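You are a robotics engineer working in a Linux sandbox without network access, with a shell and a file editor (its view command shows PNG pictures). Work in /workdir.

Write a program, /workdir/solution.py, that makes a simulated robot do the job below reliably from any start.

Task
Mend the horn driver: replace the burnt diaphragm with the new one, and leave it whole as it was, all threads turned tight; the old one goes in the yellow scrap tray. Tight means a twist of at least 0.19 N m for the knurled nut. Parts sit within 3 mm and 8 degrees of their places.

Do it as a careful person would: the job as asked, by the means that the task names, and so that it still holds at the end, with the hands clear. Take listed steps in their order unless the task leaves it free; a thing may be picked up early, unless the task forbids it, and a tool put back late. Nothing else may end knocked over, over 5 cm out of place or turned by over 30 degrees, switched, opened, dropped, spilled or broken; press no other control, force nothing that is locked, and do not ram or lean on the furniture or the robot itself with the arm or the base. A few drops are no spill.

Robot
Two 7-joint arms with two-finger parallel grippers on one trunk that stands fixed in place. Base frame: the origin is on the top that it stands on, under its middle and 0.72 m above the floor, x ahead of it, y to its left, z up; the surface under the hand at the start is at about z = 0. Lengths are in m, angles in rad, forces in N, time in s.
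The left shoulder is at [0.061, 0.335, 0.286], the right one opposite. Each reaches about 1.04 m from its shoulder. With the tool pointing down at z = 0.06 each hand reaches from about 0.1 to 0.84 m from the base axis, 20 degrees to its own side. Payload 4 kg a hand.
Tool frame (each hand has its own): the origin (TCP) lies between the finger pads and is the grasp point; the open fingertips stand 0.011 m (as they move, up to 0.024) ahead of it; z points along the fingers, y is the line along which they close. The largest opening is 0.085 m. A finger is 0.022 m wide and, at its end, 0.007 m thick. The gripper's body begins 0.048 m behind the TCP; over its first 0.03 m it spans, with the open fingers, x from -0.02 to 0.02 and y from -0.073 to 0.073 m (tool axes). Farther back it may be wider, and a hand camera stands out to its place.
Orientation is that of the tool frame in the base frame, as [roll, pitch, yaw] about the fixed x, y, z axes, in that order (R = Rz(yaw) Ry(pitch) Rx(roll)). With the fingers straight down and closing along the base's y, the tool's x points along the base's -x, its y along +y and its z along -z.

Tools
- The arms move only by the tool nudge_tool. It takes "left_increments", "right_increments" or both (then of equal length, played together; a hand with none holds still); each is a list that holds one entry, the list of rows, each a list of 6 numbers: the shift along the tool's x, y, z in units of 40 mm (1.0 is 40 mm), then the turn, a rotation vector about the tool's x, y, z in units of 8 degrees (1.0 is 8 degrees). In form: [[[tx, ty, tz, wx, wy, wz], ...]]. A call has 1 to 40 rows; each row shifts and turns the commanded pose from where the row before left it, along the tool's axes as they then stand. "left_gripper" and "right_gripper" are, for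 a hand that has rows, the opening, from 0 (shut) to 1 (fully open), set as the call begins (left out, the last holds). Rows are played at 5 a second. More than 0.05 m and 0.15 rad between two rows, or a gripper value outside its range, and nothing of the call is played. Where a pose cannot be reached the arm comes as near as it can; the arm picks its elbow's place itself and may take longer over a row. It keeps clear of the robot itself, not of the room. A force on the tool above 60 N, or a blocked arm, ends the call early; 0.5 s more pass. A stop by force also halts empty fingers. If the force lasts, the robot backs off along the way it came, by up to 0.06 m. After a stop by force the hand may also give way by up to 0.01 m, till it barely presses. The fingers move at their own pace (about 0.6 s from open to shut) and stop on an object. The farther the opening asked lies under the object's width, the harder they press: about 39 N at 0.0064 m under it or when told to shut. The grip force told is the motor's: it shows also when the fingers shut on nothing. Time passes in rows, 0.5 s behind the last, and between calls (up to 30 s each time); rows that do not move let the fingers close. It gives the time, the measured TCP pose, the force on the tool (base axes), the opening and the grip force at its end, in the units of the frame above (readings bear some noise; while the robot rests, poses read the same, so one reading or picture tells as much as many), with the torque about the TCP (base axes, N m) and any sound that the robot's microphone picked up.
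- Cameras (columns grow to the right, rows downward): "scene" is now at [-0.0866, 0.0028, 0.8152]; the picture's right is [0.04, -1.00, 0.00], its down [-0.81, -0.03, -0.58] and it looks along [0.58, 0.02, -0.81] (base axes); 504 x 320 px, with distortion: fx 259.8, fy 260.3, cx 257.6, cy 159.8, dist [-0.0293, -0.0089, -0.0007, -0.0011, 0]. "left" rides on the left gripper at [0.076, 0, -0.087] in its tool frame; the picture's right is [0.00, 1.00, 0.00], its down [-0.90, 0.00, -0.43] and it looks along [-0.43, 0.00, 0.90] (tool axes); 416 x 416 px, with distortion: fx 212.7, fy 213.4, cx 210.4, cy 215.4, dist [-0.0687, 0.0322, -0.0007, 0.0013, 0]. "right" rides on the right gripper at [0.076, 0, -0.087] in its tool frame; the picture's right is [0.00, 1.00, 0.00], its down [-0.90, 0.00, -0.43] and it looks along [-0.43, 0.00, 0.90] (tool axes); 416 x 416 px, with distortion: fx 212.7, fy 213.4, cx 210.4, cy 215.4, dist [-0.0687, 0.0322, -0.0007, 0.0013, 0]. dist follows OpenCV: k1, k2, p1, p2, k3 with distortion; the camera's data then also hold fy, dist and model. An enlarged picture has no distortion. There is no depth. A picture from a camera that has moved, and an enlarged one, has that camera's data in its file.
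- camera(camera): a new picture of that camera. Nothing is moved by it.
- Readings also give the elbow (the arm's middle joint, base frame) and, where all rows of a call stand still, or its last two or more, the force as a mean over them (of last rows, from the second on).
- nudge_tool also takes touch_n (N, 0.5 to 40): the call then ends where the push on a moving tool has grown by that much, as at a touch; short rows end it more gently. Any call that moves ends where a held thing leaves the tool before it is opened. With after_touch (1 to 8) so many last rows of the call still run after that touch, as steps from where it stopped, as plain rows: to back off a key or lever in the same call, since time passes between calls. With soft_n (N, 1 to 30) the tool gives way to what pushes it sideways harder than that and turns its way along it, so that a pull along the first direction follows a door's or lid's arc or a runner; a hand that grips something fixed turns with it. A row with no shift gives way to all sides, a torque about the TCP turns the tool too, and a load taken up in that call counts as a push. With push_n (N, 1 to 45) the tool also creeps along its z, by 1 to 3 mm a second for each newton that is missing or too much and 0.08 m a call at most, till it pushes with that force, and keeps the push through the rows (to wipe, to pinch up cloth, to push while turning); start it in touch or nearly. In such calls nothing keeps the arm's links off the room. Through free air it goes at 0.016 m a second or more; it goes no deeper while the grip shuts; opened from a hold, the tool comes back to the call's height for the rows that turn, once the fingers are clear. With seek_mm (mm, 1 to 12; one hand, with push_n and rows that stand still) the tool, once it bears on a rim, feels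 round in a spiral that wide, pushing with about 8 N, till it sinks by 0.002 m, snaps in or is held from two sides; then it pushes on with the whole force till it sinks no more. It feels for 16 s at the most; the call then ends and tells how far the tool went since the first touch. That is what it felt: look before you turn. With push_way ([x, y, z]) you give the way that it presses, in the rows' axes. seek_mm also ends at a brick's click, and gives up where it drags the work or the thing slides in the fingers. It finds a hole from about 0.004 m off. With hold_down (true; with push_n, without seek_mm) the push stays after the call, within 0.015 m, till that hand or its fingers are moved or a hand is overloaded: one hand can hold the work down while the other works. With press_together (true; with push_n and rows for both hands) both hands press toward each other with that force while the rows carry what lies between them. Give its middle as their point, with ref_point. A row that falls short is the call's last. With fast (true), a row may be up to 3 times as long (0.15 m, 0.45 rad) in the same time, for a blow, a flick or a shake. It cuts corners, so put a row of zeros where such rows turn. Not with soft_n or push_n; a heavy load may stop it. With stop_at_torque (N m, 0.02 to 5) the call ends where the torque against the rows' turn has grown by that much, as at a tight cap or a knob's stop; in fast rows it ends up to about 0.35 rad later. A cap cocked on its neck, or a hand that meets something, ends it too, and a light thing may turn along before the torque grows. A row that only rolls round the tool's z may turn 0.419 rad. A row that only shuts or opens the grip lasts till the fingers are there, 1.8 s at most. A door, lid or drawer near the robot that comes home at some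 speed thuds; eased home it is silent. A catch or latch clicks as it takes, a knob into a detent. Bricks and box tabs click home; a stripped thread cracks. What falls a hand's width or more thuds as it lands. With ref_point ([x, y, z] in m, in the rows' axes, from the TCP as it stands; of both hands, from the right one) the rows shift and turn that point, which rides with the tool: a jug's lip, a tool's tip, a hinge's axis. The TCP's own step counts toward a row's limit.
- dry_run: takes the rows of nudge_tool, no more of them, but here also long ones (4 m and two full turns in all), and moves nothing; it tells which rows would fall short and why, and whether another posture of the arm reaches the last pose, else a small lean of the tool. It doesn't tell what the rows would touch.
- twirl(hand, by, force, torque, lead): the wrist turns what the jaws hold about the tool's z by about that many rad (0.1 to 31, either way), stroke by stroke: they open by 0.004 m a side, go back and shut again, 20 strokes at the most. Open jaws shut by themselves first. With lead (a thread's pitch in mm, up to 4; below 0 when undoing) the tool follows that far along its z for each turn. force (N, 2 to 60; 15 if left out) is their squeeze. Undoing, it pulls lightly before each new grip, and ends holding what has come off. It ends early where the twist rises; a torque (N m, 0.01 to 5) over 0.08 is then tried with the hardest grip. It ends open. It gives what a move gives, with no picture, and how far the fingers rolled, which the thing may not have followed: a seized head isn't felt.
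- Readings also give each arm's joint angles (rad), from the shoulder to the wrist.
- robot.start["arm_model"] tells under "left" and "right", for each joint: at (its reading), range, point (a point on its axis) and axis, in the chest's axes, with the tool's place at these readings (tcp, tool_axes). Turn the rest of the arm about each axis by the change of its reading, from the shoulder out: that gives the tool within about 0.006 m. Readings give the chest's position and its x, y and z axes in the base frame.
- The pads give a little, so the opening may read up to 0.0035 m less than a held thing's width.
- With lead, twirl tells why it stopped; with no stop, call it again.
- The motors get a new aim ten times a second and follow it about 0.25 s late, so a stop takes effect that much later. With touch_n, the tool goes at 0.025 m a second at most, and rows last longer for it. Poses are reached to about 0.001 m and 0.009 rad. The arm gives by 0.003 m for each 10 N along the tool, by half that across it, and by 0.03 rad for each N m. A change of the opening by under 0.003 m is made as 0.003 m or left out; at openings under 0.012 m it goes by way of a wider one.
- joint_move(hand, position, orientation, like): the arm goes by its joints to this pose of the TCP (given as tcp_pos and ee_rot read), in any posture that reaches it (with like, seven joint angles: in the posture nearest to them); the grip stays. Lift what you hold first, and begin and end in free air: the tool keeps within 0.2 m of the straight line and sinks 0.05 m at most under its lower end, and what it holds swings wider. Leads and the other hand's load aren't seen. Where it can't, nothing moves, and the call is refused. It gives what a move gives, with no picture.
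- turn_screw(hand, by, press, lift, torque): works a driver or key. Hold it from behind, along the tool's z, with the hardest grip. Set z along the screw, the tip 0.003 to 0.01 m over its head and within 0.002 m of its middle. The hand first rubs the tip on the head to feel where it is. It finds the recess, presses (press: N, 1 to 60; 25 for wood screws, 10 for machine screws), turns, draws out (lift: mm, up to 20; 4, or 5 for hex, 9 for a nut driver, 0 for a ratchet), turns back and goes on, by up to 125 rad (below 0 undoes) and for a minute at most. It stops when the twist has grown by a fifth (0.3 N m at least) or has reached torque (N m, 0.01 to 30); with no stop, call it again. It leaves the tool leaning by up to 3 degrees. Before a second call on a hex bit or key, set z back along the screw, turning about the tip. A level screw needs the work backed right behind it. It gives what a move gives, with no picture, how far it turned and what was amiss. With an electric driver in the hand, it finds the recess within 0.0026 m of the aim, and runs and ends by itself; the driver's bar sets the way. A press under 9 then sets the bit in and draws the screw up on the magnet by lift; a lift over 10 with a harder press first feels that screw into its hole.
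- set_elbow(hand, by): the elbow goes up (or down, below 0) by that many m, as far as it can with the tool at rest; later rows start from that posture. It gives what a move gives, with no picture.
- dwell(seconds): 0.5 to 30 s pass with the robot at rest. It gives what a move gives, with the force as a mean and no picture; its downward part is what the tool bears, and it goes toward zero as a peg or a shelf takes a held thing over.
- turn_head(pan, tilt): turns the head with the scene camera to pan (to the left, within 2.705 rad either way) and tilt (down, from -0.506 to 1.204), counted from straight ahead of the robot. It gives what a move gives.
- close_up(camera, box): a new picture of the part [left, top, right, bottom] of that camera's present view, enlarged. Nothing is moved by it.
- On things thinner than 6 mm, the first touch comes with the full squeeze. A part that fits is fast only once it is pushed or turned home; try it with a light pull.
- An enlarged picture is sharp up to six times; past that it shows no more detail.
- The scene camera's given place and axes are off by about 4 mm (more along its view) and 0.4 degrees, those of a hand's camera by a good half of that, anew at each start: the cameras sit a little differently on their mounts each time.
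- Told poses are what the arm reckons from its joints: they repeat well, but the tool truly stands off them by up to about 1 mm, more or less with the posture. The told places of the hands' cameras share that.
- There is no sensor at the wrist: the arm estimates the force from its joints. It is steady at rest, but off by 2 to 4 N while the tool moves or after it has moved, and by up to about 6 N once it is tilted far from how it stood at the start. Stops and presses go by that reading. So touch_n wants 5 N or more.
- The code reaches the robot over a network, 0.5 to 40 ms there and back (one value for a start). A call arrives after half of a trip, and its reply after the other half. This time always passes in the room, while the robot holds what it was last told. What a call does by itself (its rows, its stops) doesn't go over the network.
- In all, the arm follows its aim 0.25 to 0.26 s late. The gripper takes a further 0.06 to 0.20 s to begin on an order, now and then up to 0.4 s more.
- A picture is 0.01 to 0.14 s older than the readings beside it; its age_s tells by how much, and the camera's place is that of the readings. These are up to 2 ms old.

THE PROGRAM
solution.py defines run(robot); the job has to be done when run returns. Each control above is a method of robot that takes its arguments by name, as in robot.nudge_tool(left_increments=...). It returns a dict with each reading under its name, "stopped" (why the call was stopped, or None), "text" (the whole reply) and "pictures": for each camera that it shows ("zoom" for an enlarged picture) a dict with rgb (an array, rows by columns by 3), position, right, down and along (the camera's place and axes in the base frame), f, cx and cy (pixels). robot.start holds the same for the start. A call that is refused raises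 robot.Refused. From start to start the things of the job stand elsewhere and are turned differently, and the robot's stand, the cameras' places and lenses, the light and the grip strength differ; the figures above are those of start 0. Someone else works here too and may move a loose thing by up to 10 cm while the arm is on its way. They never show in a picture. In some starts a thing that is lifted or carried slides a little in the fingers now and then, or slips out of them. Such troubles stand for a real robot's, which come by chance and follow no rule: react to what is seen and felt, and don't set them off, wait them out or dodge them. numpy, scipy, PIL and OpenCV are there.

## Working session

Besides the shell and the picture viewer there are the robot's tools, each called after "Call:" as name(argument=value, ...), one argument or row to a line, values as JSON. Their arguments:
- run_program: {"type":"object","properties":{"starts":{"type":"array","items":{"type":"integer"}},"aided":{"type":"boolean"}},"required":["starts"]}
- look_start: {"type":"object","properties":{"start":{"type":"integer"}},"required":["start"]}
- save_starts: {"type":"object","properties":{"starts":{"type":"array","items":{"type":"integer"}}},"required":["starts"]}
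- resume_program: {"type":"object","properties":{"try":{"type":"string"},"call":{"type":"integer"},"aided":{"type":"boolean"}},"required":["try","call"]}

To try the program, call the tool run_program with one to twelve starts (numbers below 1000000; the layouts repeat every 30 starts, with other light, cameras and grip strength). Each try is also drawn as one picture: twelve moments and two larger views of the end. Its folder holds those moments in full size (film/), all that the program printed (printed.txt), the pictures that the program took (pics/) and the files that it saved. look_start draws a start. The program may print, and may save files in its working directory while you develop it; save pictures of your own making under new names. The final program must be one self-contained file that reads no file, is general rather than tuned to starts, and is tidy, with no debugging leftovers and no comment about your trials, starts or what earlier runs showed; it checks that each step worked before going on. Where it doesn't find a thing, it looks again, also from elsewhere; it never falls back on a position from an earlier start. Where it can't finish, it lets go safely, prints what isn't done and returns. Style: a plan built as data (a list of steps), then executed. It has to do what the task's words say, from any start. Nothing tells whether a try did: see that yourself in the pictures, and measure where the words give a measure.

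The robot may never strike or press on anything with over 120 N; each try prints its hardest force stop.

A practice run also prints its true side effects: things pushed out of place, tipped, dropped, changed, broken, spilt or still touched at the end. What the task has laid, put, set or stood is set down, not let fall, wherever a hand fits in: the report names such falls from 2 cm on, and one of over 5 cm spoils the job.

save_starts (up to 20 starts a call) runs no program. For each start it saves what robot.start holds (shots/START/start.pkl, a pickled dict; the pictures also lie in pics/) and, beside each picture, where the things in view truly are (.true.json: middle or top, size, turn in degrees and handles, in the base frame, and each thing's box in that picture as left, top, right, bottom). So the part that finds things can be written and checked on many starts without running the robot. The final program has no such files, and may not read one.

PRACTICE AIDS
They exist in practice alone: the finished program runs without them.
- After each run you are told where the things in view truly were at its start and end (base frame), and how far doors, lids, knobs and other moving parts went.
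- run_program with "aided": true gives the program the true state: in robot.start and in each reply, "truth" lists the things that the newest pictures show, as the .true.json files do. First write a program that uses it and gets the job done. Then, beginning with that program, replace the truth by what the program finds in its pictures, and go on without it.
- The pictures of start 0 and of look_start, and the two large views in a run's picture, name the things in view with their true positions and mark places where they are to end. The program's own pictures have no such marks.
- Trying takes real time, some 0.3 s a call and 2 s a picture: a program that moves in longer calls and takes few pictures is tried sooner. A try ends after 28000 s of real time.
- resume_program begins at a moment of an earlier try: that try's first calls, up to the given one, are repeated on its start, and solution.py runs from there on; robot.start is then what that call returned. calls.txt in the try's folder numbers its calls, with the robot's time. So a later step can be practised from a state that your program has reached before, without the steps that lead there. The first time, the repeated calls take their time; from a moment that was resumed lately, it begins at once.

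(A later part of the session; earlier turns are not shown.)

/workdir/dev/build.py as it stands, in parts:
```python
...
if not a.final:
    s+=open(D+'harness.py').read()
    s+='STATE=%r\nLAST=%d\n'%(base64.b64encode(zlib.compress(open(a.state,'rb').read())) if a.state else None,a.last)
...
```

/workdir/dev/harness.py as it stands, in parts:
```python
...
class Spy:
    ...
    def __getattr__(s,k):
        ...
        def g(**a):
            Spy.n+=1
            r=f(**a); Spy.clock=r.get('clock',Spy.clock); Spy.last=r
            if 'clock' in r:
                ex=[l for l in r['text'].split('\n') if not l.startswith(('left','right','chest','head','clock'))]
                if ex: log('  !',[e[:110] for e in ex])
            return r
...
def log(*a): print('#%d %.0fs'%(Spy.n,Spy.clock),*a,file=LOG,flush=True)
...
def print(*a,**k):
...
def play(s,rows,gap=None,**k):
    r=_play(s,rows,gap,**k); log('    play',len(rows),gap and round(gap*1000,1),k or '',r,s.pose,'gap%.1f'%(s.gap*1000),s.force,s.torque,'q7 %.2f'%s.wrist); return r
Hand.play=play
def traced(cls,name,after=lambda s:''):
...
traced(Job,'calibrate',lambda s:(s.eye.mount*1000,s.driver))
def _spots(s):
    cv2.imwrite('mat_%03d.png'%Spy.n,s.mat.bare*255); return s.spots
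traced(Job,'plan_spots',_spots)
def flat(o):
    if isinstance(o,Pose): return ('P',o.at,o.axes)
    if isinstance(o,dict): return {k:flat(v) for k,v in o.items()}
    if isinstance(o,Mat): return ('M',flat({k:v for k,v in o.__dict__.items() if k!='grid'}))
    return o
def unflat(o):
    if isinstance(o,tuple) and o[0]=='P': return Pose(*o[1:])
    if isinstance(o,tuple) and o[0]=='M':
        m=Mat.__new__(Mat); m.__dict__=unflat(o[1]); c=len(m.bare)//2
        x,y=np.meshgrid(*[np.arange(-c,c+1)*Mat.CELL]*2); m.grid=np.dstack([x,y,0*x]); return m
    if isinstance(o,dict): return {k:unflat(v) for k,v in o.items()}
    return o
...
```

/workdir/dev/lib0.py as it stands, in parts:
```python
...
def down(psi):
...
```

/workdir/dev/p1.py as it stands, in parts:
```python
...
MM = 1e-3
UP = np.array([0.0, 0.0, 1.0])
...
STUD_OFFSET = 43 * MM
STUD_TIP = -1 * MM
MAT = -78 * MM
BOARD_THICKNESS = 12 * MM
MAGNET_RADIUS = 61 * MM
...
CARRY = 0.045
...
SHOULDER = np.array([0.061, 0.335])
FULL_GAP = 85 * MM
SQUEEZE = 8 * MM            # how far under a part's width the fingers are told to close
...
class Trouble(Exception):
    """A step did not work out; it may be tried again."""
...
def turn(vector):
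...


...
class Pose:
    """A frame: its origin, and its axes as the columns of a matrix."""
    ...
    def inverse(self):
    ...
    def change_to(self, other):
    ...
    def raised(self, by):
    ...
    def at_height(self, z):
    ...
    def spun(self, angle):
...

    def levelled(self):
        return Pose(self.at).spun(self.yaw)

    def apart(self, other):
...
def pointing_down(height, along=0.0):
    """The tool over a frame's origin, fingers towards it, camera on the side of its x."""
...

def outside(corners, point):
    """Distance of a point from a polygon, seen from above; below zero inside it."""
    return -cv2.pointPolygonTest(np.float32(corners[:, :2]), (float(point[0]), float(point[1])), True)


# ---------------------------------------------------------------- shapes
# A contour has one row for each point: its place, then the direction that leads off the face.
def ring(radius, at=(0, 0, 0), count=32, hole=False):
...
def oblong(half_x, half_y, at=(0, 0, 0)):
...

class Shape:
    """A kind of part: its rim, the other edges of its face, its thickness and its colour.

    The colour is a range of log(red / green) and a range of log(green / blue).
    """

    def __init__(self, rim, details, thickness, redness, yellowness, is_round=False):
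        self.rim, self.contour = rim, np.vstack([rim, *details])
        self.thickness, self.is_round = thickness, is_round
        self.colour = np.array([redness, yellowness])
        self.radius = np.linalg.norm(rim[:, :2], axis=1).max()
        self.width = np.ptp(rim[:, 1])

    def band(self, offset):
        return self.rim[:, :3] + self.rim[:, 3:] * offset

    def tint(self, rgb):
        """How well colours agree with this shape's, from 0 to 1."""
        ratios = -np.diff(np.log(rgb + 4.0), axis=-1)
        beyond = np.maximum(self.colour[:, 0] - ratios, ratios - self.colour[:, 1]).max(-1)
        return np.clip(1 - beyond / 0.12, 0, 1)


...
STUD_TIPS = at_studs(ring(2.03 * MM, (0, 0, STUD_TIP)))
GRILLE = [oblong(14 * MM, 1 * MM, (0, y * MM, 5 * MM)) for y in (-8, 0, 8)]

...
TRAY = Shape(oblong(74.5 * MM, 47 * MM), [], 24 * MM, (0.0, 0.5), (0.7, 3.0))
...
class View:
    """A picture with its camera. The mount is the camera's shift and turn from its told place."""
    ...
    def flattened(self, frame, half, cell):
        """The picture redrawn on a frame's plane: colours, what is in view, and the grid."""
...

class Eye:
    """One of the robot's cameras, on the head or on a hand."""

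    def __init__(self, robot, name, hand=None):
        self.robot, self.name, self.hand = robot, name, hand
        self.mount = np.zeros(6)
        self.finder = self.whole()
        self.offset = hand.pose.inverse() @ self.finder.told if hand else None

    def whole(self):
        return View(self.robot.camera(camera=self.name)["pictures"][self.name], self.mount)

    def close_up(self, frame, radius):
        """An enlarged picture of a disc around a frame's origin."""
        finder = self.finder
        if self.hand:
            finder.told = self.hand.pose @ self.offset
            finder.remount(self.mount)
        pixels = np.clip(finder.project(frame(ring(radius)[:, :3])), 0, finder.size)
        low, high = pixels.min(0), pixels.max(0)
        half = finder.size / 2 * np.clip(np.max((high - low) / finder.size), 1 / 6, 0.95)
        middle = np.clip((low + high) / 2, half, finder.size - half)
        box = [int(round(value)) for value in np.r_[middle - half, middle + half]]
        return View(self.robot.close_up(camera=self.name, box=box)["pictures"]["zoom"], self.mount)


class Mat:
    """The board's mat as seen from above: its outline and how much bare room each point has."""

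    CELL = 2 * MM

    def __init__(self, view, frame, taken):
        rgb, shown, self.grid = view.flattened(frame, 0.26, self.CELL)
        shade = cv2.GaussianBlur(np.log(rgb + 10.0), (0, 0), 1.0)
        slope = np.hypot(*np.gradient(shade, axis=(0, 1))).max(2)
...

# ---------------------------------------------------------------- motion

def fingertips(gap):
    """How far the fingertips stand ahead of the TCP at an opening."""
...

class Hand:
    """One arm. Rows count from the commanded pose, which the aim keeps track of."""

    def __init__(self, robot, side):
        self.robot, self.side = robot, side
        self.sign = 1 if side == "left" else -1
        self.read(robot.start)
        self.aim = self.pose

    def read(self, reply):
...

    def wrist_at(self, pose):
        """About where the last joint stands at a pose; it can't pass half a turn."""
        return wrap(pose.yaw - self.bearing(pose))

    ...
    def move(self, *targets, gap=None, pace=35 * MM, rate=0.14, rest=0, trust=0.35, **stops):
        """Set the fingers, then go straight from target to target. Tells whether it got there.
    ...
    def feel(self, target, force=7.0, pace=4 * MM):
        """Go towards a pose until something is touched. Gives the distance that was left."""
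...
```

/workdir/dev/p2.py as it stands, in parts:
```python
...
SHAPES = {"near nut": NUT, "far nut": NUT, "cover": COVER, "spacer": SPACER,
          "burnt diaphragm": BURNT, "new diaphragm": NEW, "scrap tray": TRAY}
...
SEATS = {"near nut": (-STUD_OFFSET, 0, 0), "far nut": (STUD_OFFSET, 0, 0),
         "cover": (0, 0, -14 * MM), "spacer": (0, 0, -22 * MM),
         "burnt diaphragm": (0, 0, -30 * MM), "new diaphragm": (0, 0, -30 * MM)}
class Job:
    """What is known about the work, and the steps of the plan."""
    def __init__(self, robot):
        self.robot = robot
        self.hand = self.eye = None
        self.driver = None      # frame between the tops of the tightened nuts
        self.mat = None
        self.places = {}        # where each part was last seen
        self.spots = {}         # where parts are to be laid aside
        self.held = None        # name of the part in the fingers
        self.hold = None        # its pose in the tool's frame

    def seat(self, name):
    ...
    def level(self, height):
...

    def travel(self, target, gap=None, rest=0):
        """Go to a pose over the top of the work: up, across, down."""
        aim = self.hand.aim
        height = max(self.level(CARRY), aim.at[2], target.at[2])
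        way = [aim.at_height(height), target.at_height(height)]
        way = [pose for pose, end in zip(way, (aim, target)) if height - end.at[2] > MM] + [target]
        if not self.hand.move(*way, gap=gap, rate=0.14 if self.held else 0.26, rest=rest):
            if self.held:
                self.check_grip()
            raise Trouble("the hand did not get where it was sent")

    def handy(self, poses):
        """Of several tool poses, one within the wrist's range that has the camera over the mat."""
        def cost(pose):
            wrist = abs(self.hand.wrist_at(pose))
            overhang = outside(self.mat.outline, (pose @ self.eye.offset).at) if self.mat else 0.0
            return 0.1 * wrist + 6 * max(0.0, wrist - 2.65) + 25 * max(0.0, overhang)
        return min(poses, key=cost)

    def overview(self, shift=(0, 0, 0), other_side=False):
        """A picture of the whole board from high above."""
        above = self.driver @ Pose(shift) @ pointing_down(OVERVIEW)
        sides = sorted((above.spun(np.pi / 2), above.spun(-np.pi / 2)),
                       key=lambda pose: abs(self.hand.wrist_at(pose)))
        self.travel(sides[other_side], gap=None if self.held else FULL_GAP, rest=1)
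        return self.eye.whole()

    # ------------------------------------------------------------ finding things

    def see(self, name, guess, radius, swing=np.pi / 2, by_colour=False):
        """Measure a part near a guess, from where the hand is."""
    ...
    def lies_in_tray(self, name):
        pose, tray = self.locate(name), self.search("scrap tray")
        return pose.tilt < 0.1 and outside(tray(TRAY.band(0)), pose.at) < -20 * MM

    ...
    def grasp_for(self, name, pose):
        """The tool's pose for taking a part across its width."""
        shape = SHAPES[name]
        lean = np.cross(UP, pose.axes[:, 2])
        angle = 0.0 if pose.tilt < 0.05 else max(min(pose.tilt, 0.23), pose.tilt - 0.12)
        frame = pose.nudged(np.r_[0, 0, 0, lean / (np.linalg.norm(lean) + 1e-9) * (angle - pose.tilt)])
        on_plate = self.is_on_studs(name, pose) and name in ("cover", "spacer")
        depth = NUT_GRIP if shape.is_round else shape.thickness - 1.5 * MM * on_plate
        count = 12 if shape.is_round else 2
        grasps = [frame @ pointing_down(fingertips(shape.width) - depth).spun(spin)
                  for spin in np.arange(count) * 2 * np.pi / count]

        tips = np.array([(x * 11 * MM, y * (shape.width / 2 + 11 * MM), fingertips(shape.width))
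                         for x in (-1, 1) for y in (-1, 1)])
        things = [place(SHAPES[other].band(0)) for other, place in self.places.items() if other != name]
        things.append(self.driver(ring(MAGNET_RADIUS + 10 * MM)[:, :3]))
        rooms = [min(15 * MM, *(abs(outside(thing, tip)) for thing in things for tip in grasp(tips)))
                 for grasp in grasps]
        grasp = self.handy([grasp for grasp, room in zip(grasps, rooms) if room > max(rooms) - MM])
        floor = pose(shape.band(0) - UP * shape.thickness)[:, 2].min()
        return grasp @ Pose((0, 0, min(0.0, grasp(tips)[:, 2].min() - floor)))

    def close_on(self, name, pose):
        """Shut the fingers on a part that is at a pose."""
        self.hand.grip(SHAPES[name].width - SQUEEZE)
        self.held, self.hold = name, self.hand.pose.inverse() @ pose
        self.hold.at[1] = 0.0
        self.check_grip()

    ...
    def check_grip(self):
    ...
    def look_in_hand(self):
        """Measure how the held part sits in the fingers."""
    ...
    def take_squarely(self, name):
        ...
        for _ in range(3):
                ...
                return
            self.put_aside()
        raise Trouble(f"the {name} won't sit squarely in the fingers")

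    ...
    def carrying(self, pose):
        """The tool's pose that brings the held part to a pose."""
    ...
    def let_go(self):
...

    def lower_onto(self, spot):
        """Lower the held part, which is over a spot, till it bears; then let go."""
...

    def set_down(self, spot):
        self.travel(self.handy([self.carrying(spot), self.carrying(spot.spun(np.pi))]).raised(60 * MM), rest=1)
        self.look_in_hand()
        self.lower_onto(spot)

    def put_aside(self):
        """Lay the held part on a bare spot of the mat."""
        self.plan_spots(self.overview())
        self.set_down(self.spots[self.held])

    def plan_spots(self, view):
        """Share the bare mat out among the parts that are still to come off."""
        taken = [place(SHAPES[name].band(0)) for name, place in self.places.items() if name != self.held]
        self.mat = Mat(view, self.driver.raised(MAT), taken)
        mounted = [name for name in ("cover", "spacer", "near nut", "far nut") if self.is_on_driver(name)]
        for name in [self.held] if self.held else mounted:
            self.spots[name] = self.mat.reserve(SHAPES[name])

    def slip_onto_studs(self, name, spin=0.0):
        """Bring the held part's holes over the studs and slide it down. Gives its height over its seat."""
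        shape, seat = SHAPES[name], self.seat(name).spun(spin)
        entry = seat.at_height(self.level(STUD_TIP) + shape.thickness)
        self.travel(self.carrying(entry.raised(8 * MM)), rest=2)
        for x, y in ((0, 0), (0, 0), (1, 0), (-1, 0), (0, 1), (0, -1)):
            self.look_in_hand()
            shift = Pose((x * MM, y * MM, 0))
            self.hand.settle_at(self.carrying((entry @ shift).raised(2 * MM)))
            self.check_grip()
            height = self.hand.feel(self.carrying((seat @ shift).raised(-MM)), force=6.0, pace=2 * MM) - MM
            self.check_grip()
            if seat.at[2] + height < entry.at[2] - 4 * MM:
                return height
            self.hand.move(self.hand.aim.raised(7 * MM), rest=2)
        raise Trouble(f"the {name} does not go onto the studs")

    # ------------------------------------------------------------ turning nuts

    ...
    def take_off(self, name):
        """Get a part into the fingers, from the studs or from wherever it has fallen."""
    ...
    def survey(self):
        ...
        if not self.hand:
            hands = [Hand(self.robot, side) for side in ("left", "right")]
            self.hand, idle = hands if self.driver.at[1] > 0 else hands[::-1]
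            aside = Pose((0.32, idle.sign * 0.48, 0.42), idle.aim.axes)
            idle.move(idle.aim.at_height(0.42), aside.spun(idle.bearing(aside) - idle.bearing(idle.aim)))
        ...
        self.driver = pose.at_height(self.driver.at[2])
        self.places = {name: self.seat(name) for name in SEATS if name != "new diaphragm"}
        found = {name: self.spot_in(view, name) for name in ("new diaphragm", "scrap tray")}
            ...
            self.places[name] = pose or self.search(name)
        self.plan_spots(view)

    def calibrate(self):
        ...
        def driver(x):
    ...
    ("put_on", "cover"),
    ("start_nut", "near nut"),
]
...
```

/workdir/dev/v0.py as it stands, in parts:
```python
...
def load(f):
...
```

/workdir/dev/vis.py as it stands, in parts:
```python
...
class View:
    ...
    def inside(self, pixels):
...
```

```bash
cd /workdir/runs && for s in 11 24 14; do echo == $s; grep -B9 -E 'PRINT.*(something lies|not in the fing)' 010_start$s/log.txt | grep -v 'feel' | cut -c1-200; done
```

```text
== 11
#101 167s   measure NUT (229.4 -57.9 111.4 y90.1 t-0.0,-0.0) -> (229.8 -58.1 111.6 y90.1 t-0.3,0.1) [0.95] [([0.23, 0.028], [0.076, 0.09], -90.0, 0), ([0.23, -0.058], [0.098, 0.112], -23.0, 0)] cpu0.0
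#101 167s   look_in_hand -> None (0.4 0.3 12.8 y34.0 t0.2,-0.1)
#102 172s     play 23 None  True (243.4 90.9 98.1 y-21.7 t0.2,-0.1) gap26.1 [ 1.9 -1.4  0.2] [0.26 0.47 0.02] q7 -1.66
#103 172s   measure NUT (243.7 90.5 85.3 y-55.7 t0.0,0.1) -> (243.4 90.9 85.6 y-55.7 t-0.1,0.3) [0.76] [([0.23, 0.028], [0.076, 0.09], -90.0, 0), ([0.244, 0.091], [0.072, 0.086], -169.0, 0)] cpu0.0
#103 172s   look_in_hand -> None (-0.0 -0.1 12.5 y34.0 t0.0,-0.2)
#104 173s     play 5 None  True (243.4 90.9 67.4 y-21.6 t0.3,-0.0) gap26.1 [ 1.9 -0.7  1.2] [ 0.15  0.35 -0.08] q7 -1.67
#105 176s   ! ['stopped in row 10 (right hand): the force on the tool changed by as much as was asked; the commanded pose now ']
#105 176s     play 12 None {'touch_n': 7.0} False (244.4 93.2 45.4 y-21.6 t0.2,0.0) gap26.1 [0.2 2.9 1.3] [-0.15  0.04  0.04] q7 -1.67
#105 176s PRINT lay_aside near nut: something lies where the near nut was to go
--
#222 375s     play 9 None  True (228.3 -15.8 119.6 y90.3 t-0.2,-0.1) gap51.9 [ 0.9 -1.7  0.4] [ 0.37  0.26 -0.1 ] q7 0.18
#223 375s   measure SPACER (228.3 -16.0 105.7 y90.2 t0.1,0.0) -> (228.3 -15.9 106.3 y90.4 t0.0,-0.3) [0.87] [([0.229, -0.016], [0.098, 0.106], -90.0, 0)] cpu0.1
#223 375s   look_in_hand -> None (-0.1 0.0 13.3 y-0.1 t-0.5,-0.2)
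#224 378s     play 10 None  True (194.4 -162.3 92.8 y135.1 t0.1,-0.3) gap51.9 [-0.3 -1.2  1.6] [0.33 0.14 0.19] q7 0.87
#225 378s   measure SPACER (194.5 -162.4 79.5 y135.2 t0.1,-0.1) -> (194.0 -162.3 79.6 y135.1 t0.1,0.0) [0.88] [([0.195, -0.162], [0.071, 0.08], -45.0, 0)] cpu0.1
#225 378s   look_in_hand -> None (0.3 -0.2 13.2 y-0.0 t-0.3,-0.1)
#226 383s     play 6 None  True (195.5 -162.0 62.6 y135.5 t-0.1,-0.5) gap51.9 [1.2 0.2 1.5] [-0.07  0.18  0.11] q7 -0.08
#227 384s     play 12 None {'touch_n': 7.0} True (195.4 -161.0 60.9 y135.5 t-0.1,-0.5) gap51.9 [ 0.5 -0.3  1.2] [0.17 0.16 0.16] q7 -0.10
#227 384s PRINT lay_aside spacer: something lies where the spacer was to go
== 24
#99 166s     play 1 17.9  True (230.0 -58.4 112.2 y123.8 t0.2,0.1) gap26.1 [-0.4  0.3 -1.3] [-0.01 -0.03  0.01] q7 0.17
#100 167s     play 4 None  True (230.2 -58.8 124.6 y123.8 t0.2,0.1) gap26.1 [-0.9  1.  -1.3] [-0.11 -0.16 -0.06] q7 0.20
#101 167s   measure NUT (230.2 -58.7 112.3 y90.0 t-0.0,-0.0) -> (230.1 -58.7 111.7 y90.0 t-0.0,-0.2) [0.93] [([0.23, 0.028], [0.076, 0.09], -90.0, 0), ([0.23, -0.058], [0.098, 0.112], -24.0, 0)] cpu0.
#101 167s   look_in_hand -> None (0.2 -0.1 12.9 y33.9 t-0.1,0.1)
#102 170s     play 9 None  True (343.5 21.7 98.4 y158.1 t-0.0,-0.1) gap26.1 [-0.8  0.4 -0.2] [-0.12 -0.17  0.08] q7 0.97
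#103 170s   measure NUT (343.3 21.7 85.5 y124.2 t0.2,0.1) -> (343.5 21.7 85.3 y124.2 t0.2,-0.1) [0.93] [([0.23, 0.028], [0.076, 0.09], -90.0, 0), ([0.344, 0.022], [0.071, 0.085], 10.0, 0)] cpu0.0
#103 170s   look_in_hand -> None (-0.0 -0.0 13.1 y33.9 t-0.3,-0.1)
#104 171s   ! ['stopped in row 5 (right hand): the held thing left the tool; the commanded pose is now the measured one']
#104 171s     play 5 None  False (343.1 21.7 69.1 y158.1 t-0.1,-0.2) gap16.8 [-0.1  0.5  0.3] [-0.01 -0.09  0.05] q7 0.93
#104 171s PRINT lay_aside near nut: the near nut is not in the fingers
--
#189 318s   measure NUT (229.9 26.9 111.9 y90.0 t-0.0,-0.0) -> (229.6 26.8 110.6 y89.9 t-0.1,-0.2) [0.91] [([0.23, 0.027], [0.096, 0.111], -24.0, 0), ([0.345, 0.021], [0.012, 0.026], 40.0, 0)] cpu0.0
#189 318s   look_in_hand -> None (-0.2 -0.2 13.6 y33.6 t-0.2,-0.0)
#190 323s     play 23 None  True (203.9 -163.8 98.9 y-22.4 t-0.3,0.0) gap26.1 [ 0.9  0.8 -0.6] [-0.07  0.19  0.  ] q7 -1.42
#191 323s   measure NUT (203.8 -163.5 85.3 y-56.0 t0.2,0.1) -> (203.4 -163.7 85.7 y-56.0 t0.5,-0.1) [0.93] [([0.203, -0.163], [0.071, 0.085], -170.0, 0), ([0.345, 0.021], [0.012, 0.026], 40.0, 0)] cpu
#191 323s   look_in_hand -> None (-0.4 0.1 13.2 y33.6 t0.2,0.0)
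#192 326s     play 5 None  True (205.0 -163.1 68.8 y-22.9 t0.4,-0.4) gap26.1 [ 0.8 -0.2 -0.2] [0.05 0.26 0.08] q7 -1.86
#193 330s   ! ['the right upper arm leant on something, up to 202 N', 'hardest press of base, trunk or arm so far: 202 N', 'stops so far: 1', 'stopped in row 10 (right hand): the arm was blocked (uppe
#193 330s     play 12 None {'touch_n': 7.0} False (211.4 -162.2 48.7 y-23.0 t1.4,0.4) gap26.1 [ 0.5  1.2 -1. ] [-0.12  0.12  0.04] q7 -2.88
#193 330s PRINT lay_aside far nut: something lies where the far nut was to go
== 14
#192 317s     play 1 17.9  True (557.8 -71.5 112.4 y33.9 t0.1,-0.2) gap25.9 [-1.1 -1.2  0.1] [ 0.24  0.07 -0.09] q7 -0.07
#193 318s     play 4 None  True (558.0 -70.7 124.7 y33.9 t0.1,-0.2) gap25.9 [ 0.  -0.6  0.8] [0.07 0.07 0.04] q7 -0.06
#194 318s   measure NUT (558.4 -70.5 112.0 y-0.1 t0.0,-0.0) -> (558.6 -70.6 111.5 y-0.1 t0.3,0.0) [0.93] [([0.645, -0.117], [0.012, 0.026], 106.0, 0), ([0.558, -0.07], [0.098, 0.112], 66.0, 0)] cpu0.0
#194 318s   look_in_hand -> None (0.6 0.2 13.2 y34.0 t0.3,0.3)
#195 321s     play 12 None  True (508.5 33.5 99.0 y-22.1 t0.1,-0.5) gap25.9 [-0.7 -0.9  2. ] [ 0.26  0.07 -0.1 ] q7 -1.09
#196 321s   measure NUT (509.0 33.0 85.8 y-56.1 t0.0,0.0) -> (509.1 33.0 85.7 y-56.3 t0.0,0.1) [0.1, 0.35, 0.68, 0.04, 0.9] [([0.645, -0.117], [0.012, 0.026], 106.0, 0), ([0.509, 0.033], [0.072, 0.086
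#196 321s   look_in_hand -> None (0.7 0.2 13.3 y34.2 t0.3,0.3)
#197 323s   ! ['heard: thud', 'stopped in row 4 (right hand): the held thing left the tool; the commanded pose is now the measured one']
#197 323s     play 5 None  False (508.4 33.7 111.3 y-22.1 t0.3,-0.4) gap18.5 [-0.5  0.2  1.3] [-0.08  0.    0.03] q7 -1.09
#197 323s PRINT lay_aside far nut: the far nut is not in the fingers
```

```bash
cd /workdir/dev && python3 - <<'E'
import pickle,numpy as np
np.set_printoptions(precision=3,suppress=True,linewidth=200)
d=pickle.load(open('../shots/24/start.pkl','rb'))
m=d['arm_model']; print(type(m),m.keys()); 
r=m['right']; 
for k,v in r.items():
    if isinstance(v,list) and isinstance(v[0],dict):
        for j in v: print(j)
    else: print(k,v)
print([k for k in d])
E
grep -E '^#19[0-5]|^#23[2-9]' ../runs/010_start24/log.txt | grep -v measure | cut -c1-330
```

```text
<class 'dict'> dict_keys(['left', 'right'])
at [-0.57177, 0.36477, -1.27182, 1.54497, 0.35081, 1.49051, 2.43596]
range [[-3.05433, 3.05433], [-2.19911, 2.19911], [-3.05433, 3.05433], [0.03491, 2.53073], [-3.05433, 3.05433], [-2.04204, 2.04204], [-3.05433, 3.05433]]
point [[0.06, -0.33, -0.1283], [0.0571, -0.3345, 0.0], [0.1167, -0.3805, 0.1966], [0.1761, -0.4164, 0.3953], [0.3299, -0.2764, 0.3806], [0.4098, -0.2074, 0.372], [0.4098, -0.2076, 0.2046]]
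axis [[0.0, 0.0, 1.0], [0.5411, 0.841, 0.0], [-0.3, 0.193, -0.9342], [-0.5915, 0.7307, 0.3409], [-0.7559, -0.6497, 0.0809], [-0.6519, 0.7583, -0.0018], [-0.0006, 0.0018, 1.0]]
slides [False, False, False, False, False, False, False]
tcp [0.4099, -0.2078, 0.0625]
tool_axes [[-1.0, -0.0045, -0.0006], [-0.0045, 1.0, -0.0018], [0.0006, -0.0018, -1.0]]
['stopped', 'text', 'clock', 'left_tcp_pos', 'left_ee_rot', 'left_ft_force', 'left_wrist_torque', 'left_finger_gap', 'left_finger_force', 'left_joint angles', 'left_elbow', 'right_tcp_pos', 'right_ee_rot', 'right_ft_force', 'right_wrist_torque', 'right_finger_gap', 'right_finger_force', 'right_joint angles', 'right_elbow', 'chest position', 'chest axes', 'head pan, tilt', 'pictures', 'arm_model']
#190 323s     play 23 None  True (203.9 -163.8 98.9 y-22.4 t-0.3,0.0) gap26.1 [ 0.9  0.8 -0.6] [-0.07  0.19  0.  ] q7 -1.42
#191 323s   look_in_hand -> None (-0.4 0.1 13.2 y33.6 t0.2,0.0)
#192 326s     play 5 None  True (205.0 -163.1 68.8 y-22.9 t0.4,-0.4) gap26.1 [ 0.8 -0.2 -0.2] [0.05 0.26 0.08] q7 -1.86
#193 330s   ! ['the right upper arm leant on something, up to 202 N', 'hardest press of base, trunk or arm so far: 202 N', 'stops so far: 1', 'stopped in row 10 (right hand): the arm was blocked (upper arm on something outside); the commanded pose is no']
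#193 330s     play 12 None {'touch_n': 7.0} False (211.4 -162.2 48.7 y-23.0 t1.4,0.4) gap26.1 [ 0.5  1.2 -1. ] [-0.12  0.12  0.04] q7 -2.88
#193 330s   feel (204.3 -163.3 32.9 y-22.8 t0.2,-0.1) -> 0.015840679264281846 
#193 330s PRINT lay_aside far nut: something lies where the far nut was to go
#194 333s   ! ['the right upper arm leant on something, up to 261 N', 'hardest press of base, trunk or arm so far: 256 N', 'stops so far: 1']
#194 333s     play 15 None  True (231.5 -16.1 332.1 y-0.3 t1.6,0.4) gap26.1 [-0.2  0.2 -1.3] [0.04 0.02 0.14] q7 -2.01
#195 333s   plan_spots -> None {'cover': (293.9 110.7 19.7 y90.0 t-0.0,-0.0), 'spacer': (195.9 118.7 19.7 y-135.0 t-0.0,-0.0), 'near nut': (343.8 20.8 25.7 y90.0 t-0.0,-0.0), 'far nut': (229.6 88.1 25.7 y90.0 t-0.0,-0.0)}
#232 402s   ! ['hardest press of base, trunk or arm so far: 256 N', 'stops so far: 1']
#232 402s     play 6 None  True (187.8 -163.4 81.6 y135.2 t0.1,-0.4) gap52.1 [-0.3 -0.1 -1.2] [ 0.07 -0.06  0.1 ] q7 0.55
#232 402s PRINT lay_aside spacer: the hand did not get where it was sent
#233 408s   ! ['hardest press of base, trunk or arm so far: 256 N', 'stops so far: 1']
#233 408s     play 26 None  True (231.4 -14.9 341.6 y0.2 t-0.1,-0.0) gap52.1 [-1.  -1.1 -0.2] [0.18 0.01 0.05] q7 -0.76
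#233 408s PRINT lay_aside spacer: the hand did not get where it was sent
#234 409s   ! ['hardest press of base, trunk or arm so far: 256 N', 'stops so far: 1']
#234 409s     play 3 None  True (230.3 -15.9 337.1 y-0.2 t-0.1,0.0) gap52.1 [-0.8  0.1  0.2] [ 0.   -0.1  -0.04] q7 -0.78
#234 409s PRINT lay_aside spacer: the hand did not get where it was sent
#235 410s   ! ['hardest press of base, trunk or arm so far: 256 N', 'stops so far: 1']
#235 410s     play 3 None  True (230.3 -15.7 334.9 y-0.2 t-0.1,0.0) gap52.1 [-0.6  0.7 -0.2] [-0.21 -0.04  0.05] q7 -0.78
#235 410s PRINT lay_aside spacer: the hand did not get where it was sent
#236 411s   ! ['hardest press of base, trunk or arm so far: 256 N', 'stops so far: 1']
#236 411s     play 3 None  True (230.3 -15.8 333.0 y0.3 t-0.1,0.0) gap52.1 [-0.5  1.2  0.2] [-0.24  0.    0.2 ] q7 -0.76
#237 411s PRINT lay_aside spacer: no bare mat is seen around the driver
#237 411s PRINT FAILED lay_aside ['spacer']
```

View /workdir/runs/010_start24/film.png

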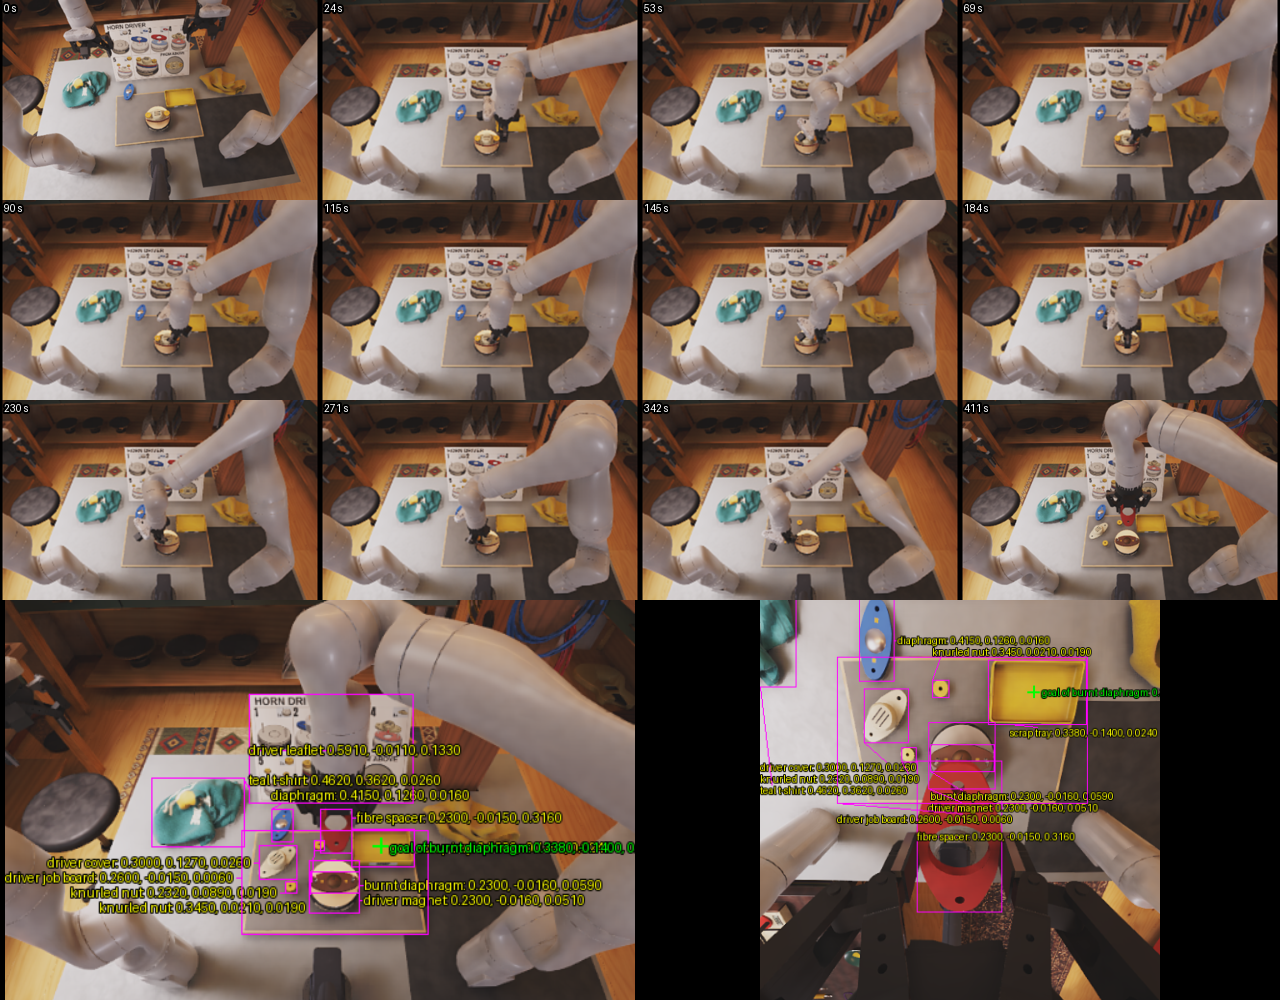

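```bash
cd /workdir/dev && python3 - <<'E'
s=open('p1.py').read()
a=s.index('def outside('); b=s.index('# ---------------------------------------------------------------- shapes')
s=s[:a]+s[b:]
s=s.replace('''class Shape:
''','''def outside(contour, pose, points):
    """How far points lie outside a convex contour at a pose, seen from above; below 0 inside."""
    contour = contour[::1 + len(contour) // 40]
    rim, ways = pose(contour[:, :3])[:, :2], (contour[:, 3:] @ pose.axes.T)[:, :2]
    return (np.asarray(points)[..., :2] @ ways.T - np.sum(rim * ways, 1)).max(-1)


class Shape:
''')
a=s.index('class Mat:'); b=s.index('# ---------------------------------------------------------------- motion')
s=s[:a]+s[b:]
s=s.replace('''class Eye:
''','''def measure_mat(view, frame):
    """The outline of the even patch around the magnet, in the frame of the magnet's foot."""
    rgb, shown, grid = view.flattened(frame, 0.23, 2 * MM)
    shade = cv2.GaussianBlur(np.log(rgb + 10.0), (0, 0), 1.0)
    slope = np.hypot(*np.gradient(shade, axis=(0, 1))).max(2)
    distance = np.linalg.norm(grid, axis=2) - MAGNET_RADIUS
    collar = (distance > 12 * MM) & (distance < 30 * MM) & shown
    off = shade - np.median(shade[collar], axis=0)
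    bare = (shown & (slope < 0.035) & (distance > 12 * MM)
            & (np.ptp(off, axis=2) < 0.22) & (np.abs(off.mean(2)) < 0.6))
    bare = cv2.morphologyEx(np.uint8(bare), cv2.MORPH_OPEN, np.ones((5, 5), np.uint8))
    labels = cv2.connectedComponents(bare, connectivity=4)[1]
    near = np.flatnonzero(np.bincount(labels[collar]) > 0.08 * collar.sum())
    points = grid[np.isin(labels, near[near > 0])]
    if len(points) < 5000:
        raise Trouble("no bare mat is seen around the driver")
    low, high = points.min(0), points.max(0)
    return oblong(*(high - low)[:2] / 2, (low + high) / 2)


class Eye:
''')
s=s.replace('''GRILLE =''','''MAGNET = ring(MAGNET_RADIUS)
GRILLE =''')
s=s.replace('''MAT = -78 * MM
''','''MAGNET_TOP = -38 * MM
MAT = -78 * MM
''')
s=s.replace('''FULL_GAP =''','''EASY_REACH = (0.32, 0.67)   # from the shoulder; nearer, the elbow swings far out
FULL_GAP =''')
s=s.replace('''class Hand:
''','''def gripper_outline(width):
    """Points on the outside of the fingers and their links, opened for a part of that width."""
    back = np.array([0, 15, 30, 40, 53, 70, 85])
    half_x = MM * np.interp(back, (0, 30, 53), (11, 13, 20))
    half_y = MM * np.interp(back, (0, 30, 53, 85), (12, 19, 38, 47)) + width / 2
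    return np.vstack([np.column_stack([x * half_x, y * half_y, fingertips(width) - back * MM])
                      for x in (-1, 0, 1) for y in (-1, 1)])


class Hand:
''')
s=s.replace('''    def wrist_at(self, pose):''','''    def strain(self, points):
        """How far points lie outside the ring that the arm reaches with ease."""
        distance = np.linalg.norm(points[..., :2] - SHOULDER * [1, self.sign], axis=-1)
        return np.abs(distance - np.clip(distance, *EASY_REACH))

    def wrist_at(self, pose):''')
open('p1.py','w').write(s)

s=open('p2.py').read()
s=s.replace('''        self.mat = None
''','''        self.mat = None         # its outline in that frame
''')
s=s.replace('''        self.spots = {}         # where parts are to be laid aside
''','''        self.blocked = []       # outlines and poses of spots where something was in the way
''')
a=s.index('    def travel('); b=s.index('    def overview(')
s=s[:a]+'''    def travel(self, target, gap=None, rest=0):
        """Go to a pose over the top of the work: up, across, down."""
        aim, height = self.hand.aim, self.level(CARRY)
        way = [end.at_height(height) for end in (aim, target) if end.at[2] < height - MM]
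        if aim.apart(target) < 6 * MM and np.linalg.norm(aim.change_to(target)[3:]) < 0.15:
            way = []
        if not self.hand.move(*way, target, gap=gap, rate=0.14 if self.held else 0.26, rest=rest):
            if self.held:
                self.check_grip()
            raise Trouble("the hand did not get where it was sent")

    def room(self, name, points):
        """How far each set of points keeps from everything but the named part."""
        things = [(SHAPES[other].rim, place) for other, place in self.places.items() if other != name]
        things += [(MAGNET, self.driver.raised(MAGNET_TOP)), (oblong(STUD_OFFSET + 3 * MM, 3 * MM), self.driver)]
        return np.min([np.maximum(outside(rim, place, points), points[..., 2] - place.at[2]).min(-1)
                       for rim, place in things + self.blocked], axis=0)

    def handiest(self, name, tools):
        """Of several tool poses at a part, one with room, an easy wrist and the camera over the mat."""
        outline = np.vstack([gripper_outline(SHAPES[name].width), self.eye.offset.at + 15 * MM * UP])

        def cost(tool):
            wrist = abs(self.hand.wrist_at(tool))
            overhang = outside(self.mat, self.driver, (tool @ self.eye.offset).at)
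            squeeze = 10 * MM - self.room(name, tool(outline))
            return 0.1 * wrist + np.maximum([wrist - 2.65, overhang, squeeze], 0) @ [6, 25, 300]
        return min(tools, key=cost)

'''+s[b:]
s=s.replace('''outside(tray(TRAY.band(0)), pose.at) < -20 * MM''','''outside(TRAY.rim, tray, pose.at) < -20 * MM''')
a=s.index('        count = 12 if shape.is_round else 2'); b=s.index('    def close_on(')
s=s[:a]+'''        down = pointing_down(fingertips(shape.width) - depth)
        grasp = self.handiest(name, [frame @ down.spun(spin) for spin in shape.spins])
        floor = pose(shape.band(0) - UP * shape.thickness)[:, 2].min()
        return grasp @ Pose((0, 0, min(0.0, grasp(gripper_outline(shape.width))[:, 2].min() - floor)))

'''+s[b:]
a=s.index('    def lower_onto('); b=s.index('    def slip_onto_studs(')
s=s[:a]+'''    def set_down(self, spot):
        """Carry the held part over a spot, lower it till it bears, and let go."""
        name, shape = self.held, SHAPES[self.held]
        tool = self.handiest(name, [self.carrying(spot).spun_about(spot, spin) for spin in shape.spins])
        spot = tool @ self.hold
        self.travel(tool.raised(30 * MM), rest=1)
        self.look_in_hand()
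        early = self.hand.feel((spot @ self.hold.inverse()).raised(-6 * MM), pace=3 * MM) - 6 * MM
        self.check_grip()
        if early > 5 * MM:
            self.blocked.append((shape.rim, spot.raised(early)))
            raise Trouble(f"something lies where the {name} was to go")
        self.let_go()

    def free_spot(self, name):
        """A pose on the mat, within easy reach, with room for a part and the fingers around it."""
        shape = SHAPES[name]
        low, high = self.mat.min(0), self.mat.max(0)
        grid = self.driver([(x, y, MAT + shape.thickness) for x in np.arange(low[0], high[0], 10 * MM)
                            for y in np.arange(low[1], high[1], 10 * MM)])
        body = shape.band(0)[::6]
        fingers = pointing_down(fingertips(shape.width) - shape.thickness)(gripper_outline(shape.width))
        options = []
        for angle in np.arange(4) * np.pi / 4:
            axes = self.driver.spun(angle).axes
            room = self.room(name, grid[:, None] + np.vstack([body, fingers]) @ axes.T)
            margin = -outside(self.mat, self.driver, grid[:, None] + body @ axes.T).max(1)
            merit = (np.minimum(np.minimum(room, margin + shape.radius / 5), 16 * MM)
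                     - self.hand.strain(grid) + 0.01 * np.linalg.norm(grid - self.driver.at, axis=1))
            options.append((merit.max(), Pose(grid[merit.argmax()], axes)))
        merit, spot = max(options, key=lambda option: option[0])
        if merit < 2 * MM:
            raise Trouble(f"there is no room on the mat for the {name}")
        return spot

'''+s[b:]
s=s.replace("self.put_aside()\n        raise","self.set_down(self.free_spot(name))\n        raise")
s=s.replace("            self.put_aside()","            self.set_down(self.free_spot(self.held))")
s=s.replace('''        self.plan_spots(view)
''','')
s=s.replace('''        self.places = {name: self.seat(name) for name in SEATS if''','''        self.mat = measure_mat(view, self.driver.raised(MAT))
        self.places = {name: self.seat(name) for name in SEATS if''')
s=s.replace('''            self.plan_spots(self.overview())
            self.take_off(name)
            self.set_down(self.spots[name])''','''            spot = self.free_spot(name)
            self.take_off(name)
            self.set_down(spot)''')
s=s.replace('''            hands = [Hand(self.robot, side) for side in ("left", "right")]
            self.hand, idle = hands if self.driver.at[1] > 0 else hands[::-1]
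''','''            hands = [Hand(self.robot, side) for side in ("right", "left")]
            self.hand, idle = sorted(hands, key=lambda hand: hand.strain(self.driver.at))
''')
s=s.replace('("start_nut", "near nut")','("start_nut", "far nut")')
open('p2.py','w').write(s)
s=open('p1.py').read()
s=s.replace('''    def levelled(self):''','''    def spun_about(self, other, angle):
        return Pose(other.at + turn(UP * angle) @ (self.at - other.at), self.spun(angle).axes)

    def levelled(self):''')
s=s.replace('''        self.width = np.ptp(rim[:, 1])
''','''        self.width = np.ptp(rim[:, 1])
        self.spins = np.linspace(0, 2 * np.pi, 12 if is_round else 2, endpoint=False)
''')
open('p1.py','w').write(s)

s=open('harness.py').read()
a=s.index('def _spots'); b=s.index('def flat(')
s=s[:a]+"traced(Job,'free_spot')\n"+s[b:]
s=s.replace("    if isinstance(o,Mat): return ('M',flat({k:v for k,v in o.__dict__.items() if k!='grid'}))\n","    if isinstance(o,(list,tuple)): return [flat(v) for v in o]\n")
a=s.index("    if isinstance(o,tuple) and o[0]=='M'"); b=s.index("    if isinstance(o,dict): return {k:unflat")
s=s[:a]+"    if isinstance(o,list): return [unflat(v) for v in o]\n"+s[b:]
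s=s.replace("'q7 %.2f'%s.wrist)","'q7 %.2f'%s.wrist,np.array(Spy.last[s.side+'_elbow']))")
s=s.replace("('left','right','chest','head','clock')","('left','right','chest','head','clock','hardest','stops so')")
open('harness.py','w').write(s)
E
cat > t7.py <<'E'
import pickle,glob,json,time
exec(open('p1.py').read()+open('p2.py').read())
from v0 import load
Pose.__repr__=lambda s:'(%.0f %.0f y%.0f)'%(*(s.at[:2]*1000),np.degrees(s.yaw))
np.set_printoptions(precision=0,suppress=True)
for R in sorted(glob.glob('../runs/009_*')+glob.glob('../runs/010_*')):
    d=pickle.load(open(R+'/state_01.pkl','rb')); drv=Pose(*d['job']['driver'][1:])
    f=sorted(glob.glob(R+'/pics/*_right.png')+glob.glob(R+'/pics/*_left.png'))[3]
    m=measure_mat(View(load(f),d['mount']),drv.raised(MAT)); print(R[-7:],m.min(0)[:2]*1000,m.max(0)[:2]*1000,end='; ')
print()
class Rb: pass
for s in range(30):
    T=json.load(open(glob.glob(f'../shots/{s}/pics/*scene.true.json')[0]))
    T=T if isinstance(T,list) else T[[k for k in T if isinstance(T[k],list)][0]]
    g=lambda n:[t for t in T if t['name']==n][0]
    P=lambda n,z:Pose((*g(n)['centre'][:2],z)).spun(np.radians(g(n)['yaw']))
    r=Rb(); r.start=pickle.load(open(f'../shots/{s}/start.pkl','rb'))
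    j=Job(r); j.hand=Hand(r,'right'); j.driver=P('driver magnet',.09); j.mat=oblong(.198,.123,(0,.03,0))
    j.places={n:j.seat(n) for n in SEATS}; j.places['new diaphragm']=P('diaphragm',.02); j.places['scrap tray']=P('scrap tray',.036)
    out=[]; t=time.time()
    def rm(n):
        sh=SHAPES[n]; return round(1000*j.room(n,(j.places[n]@pointing_down(fingertips(sh.width)-sh.thickness))(gripper_outline(sh.width))))
    for n in ('near nut','far nut','cover','spacer'):
        try: j.places[n]=j.free_spot(n); out.append((j.places[n],rm(n)))
        except Trouble: out.append('NONE')
    print(s,j.places['new diaphragm'],rm('new diaphragm'),out,round(time.time()-t,1))
E
python3 t7.py
```

```text
_start1 [-202.  -96.] [200. 156.]; start10 [-202.  -96.] [200. 156.]; start11 [-196. -154.] [198.  92.]; start12 [-200.  -94.] [200. 156.]; _start2 [-200.  -94.] [198. 154.]; _start3 [-200.  -94.] [198. 156.]; _start4 [-200. -156.] [200.  92.]; _start5 [-198.  -92.] [ 42. 156.]; _start6 [-200.  -94.] [198. 156.]; _start7 [-200.  -92.] [198. 154.]; _start8 [-198.  -92.] [196. 154.]; _start9 [-202.  -94.] [200. 156.]; start10 [-202.  -96.] [200. 156.]; start11 [-196. -154.] [198.  92.]; start14 [-200.  -94.] [198. 156.]; _start2 [-200.  -94.] [198. 156.]; start24 [-196. -154.] [200.  94.]; _start5 [-198.  -92.] [ 42. 154.]; 
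0 (374 -27 y-13) 18 [((347 47 y0), 18), ((347 -133 y0), 41), ((677 -93 y90), 32), ((437 47 y0), 18)] 1.5
1 (427 106 y176) 43 [((347 47 y0), 24), ((347 -3 y90), 33), ((677 -93 y90), 32), ((357 -93 y90), 30)] 1.3
2 (391 73 y97) 25 [((347 17 y45), 17), ((347 -133 y0), 77), ((677 -93 y90), 32), ((367 -53 y45), 16)] 1.3Traceback (most recent call last):
  File "/workdir/dev/t7.py", line 19, in <module>
    j.places={n:j.seat(n) for n in SEATS}; j.places['new diaphragm']=P('diaphragm',.02); j.places['scrap tray']=P('scrap tray',.036)
                                                                                                                ~^^^^^^^^^^^^^^^^^^^
  File "/workdir/dev/t7.py", line 16, in <lambda>
    P=lambda n,z:Pose((*g(n)['centre'][:2],z)).spun(np.radians(g(n)['yaw']))
                        ~^^^
  File "/workdir/dev/t7.py", line 15, in <lambda>
    g=lambda n:[t for t in T if t['name']==n][0]
               ~~~~~~~~~~~~~~~~~~~~~~~~~~~~~~^^^
IndexError: list index out of range
```

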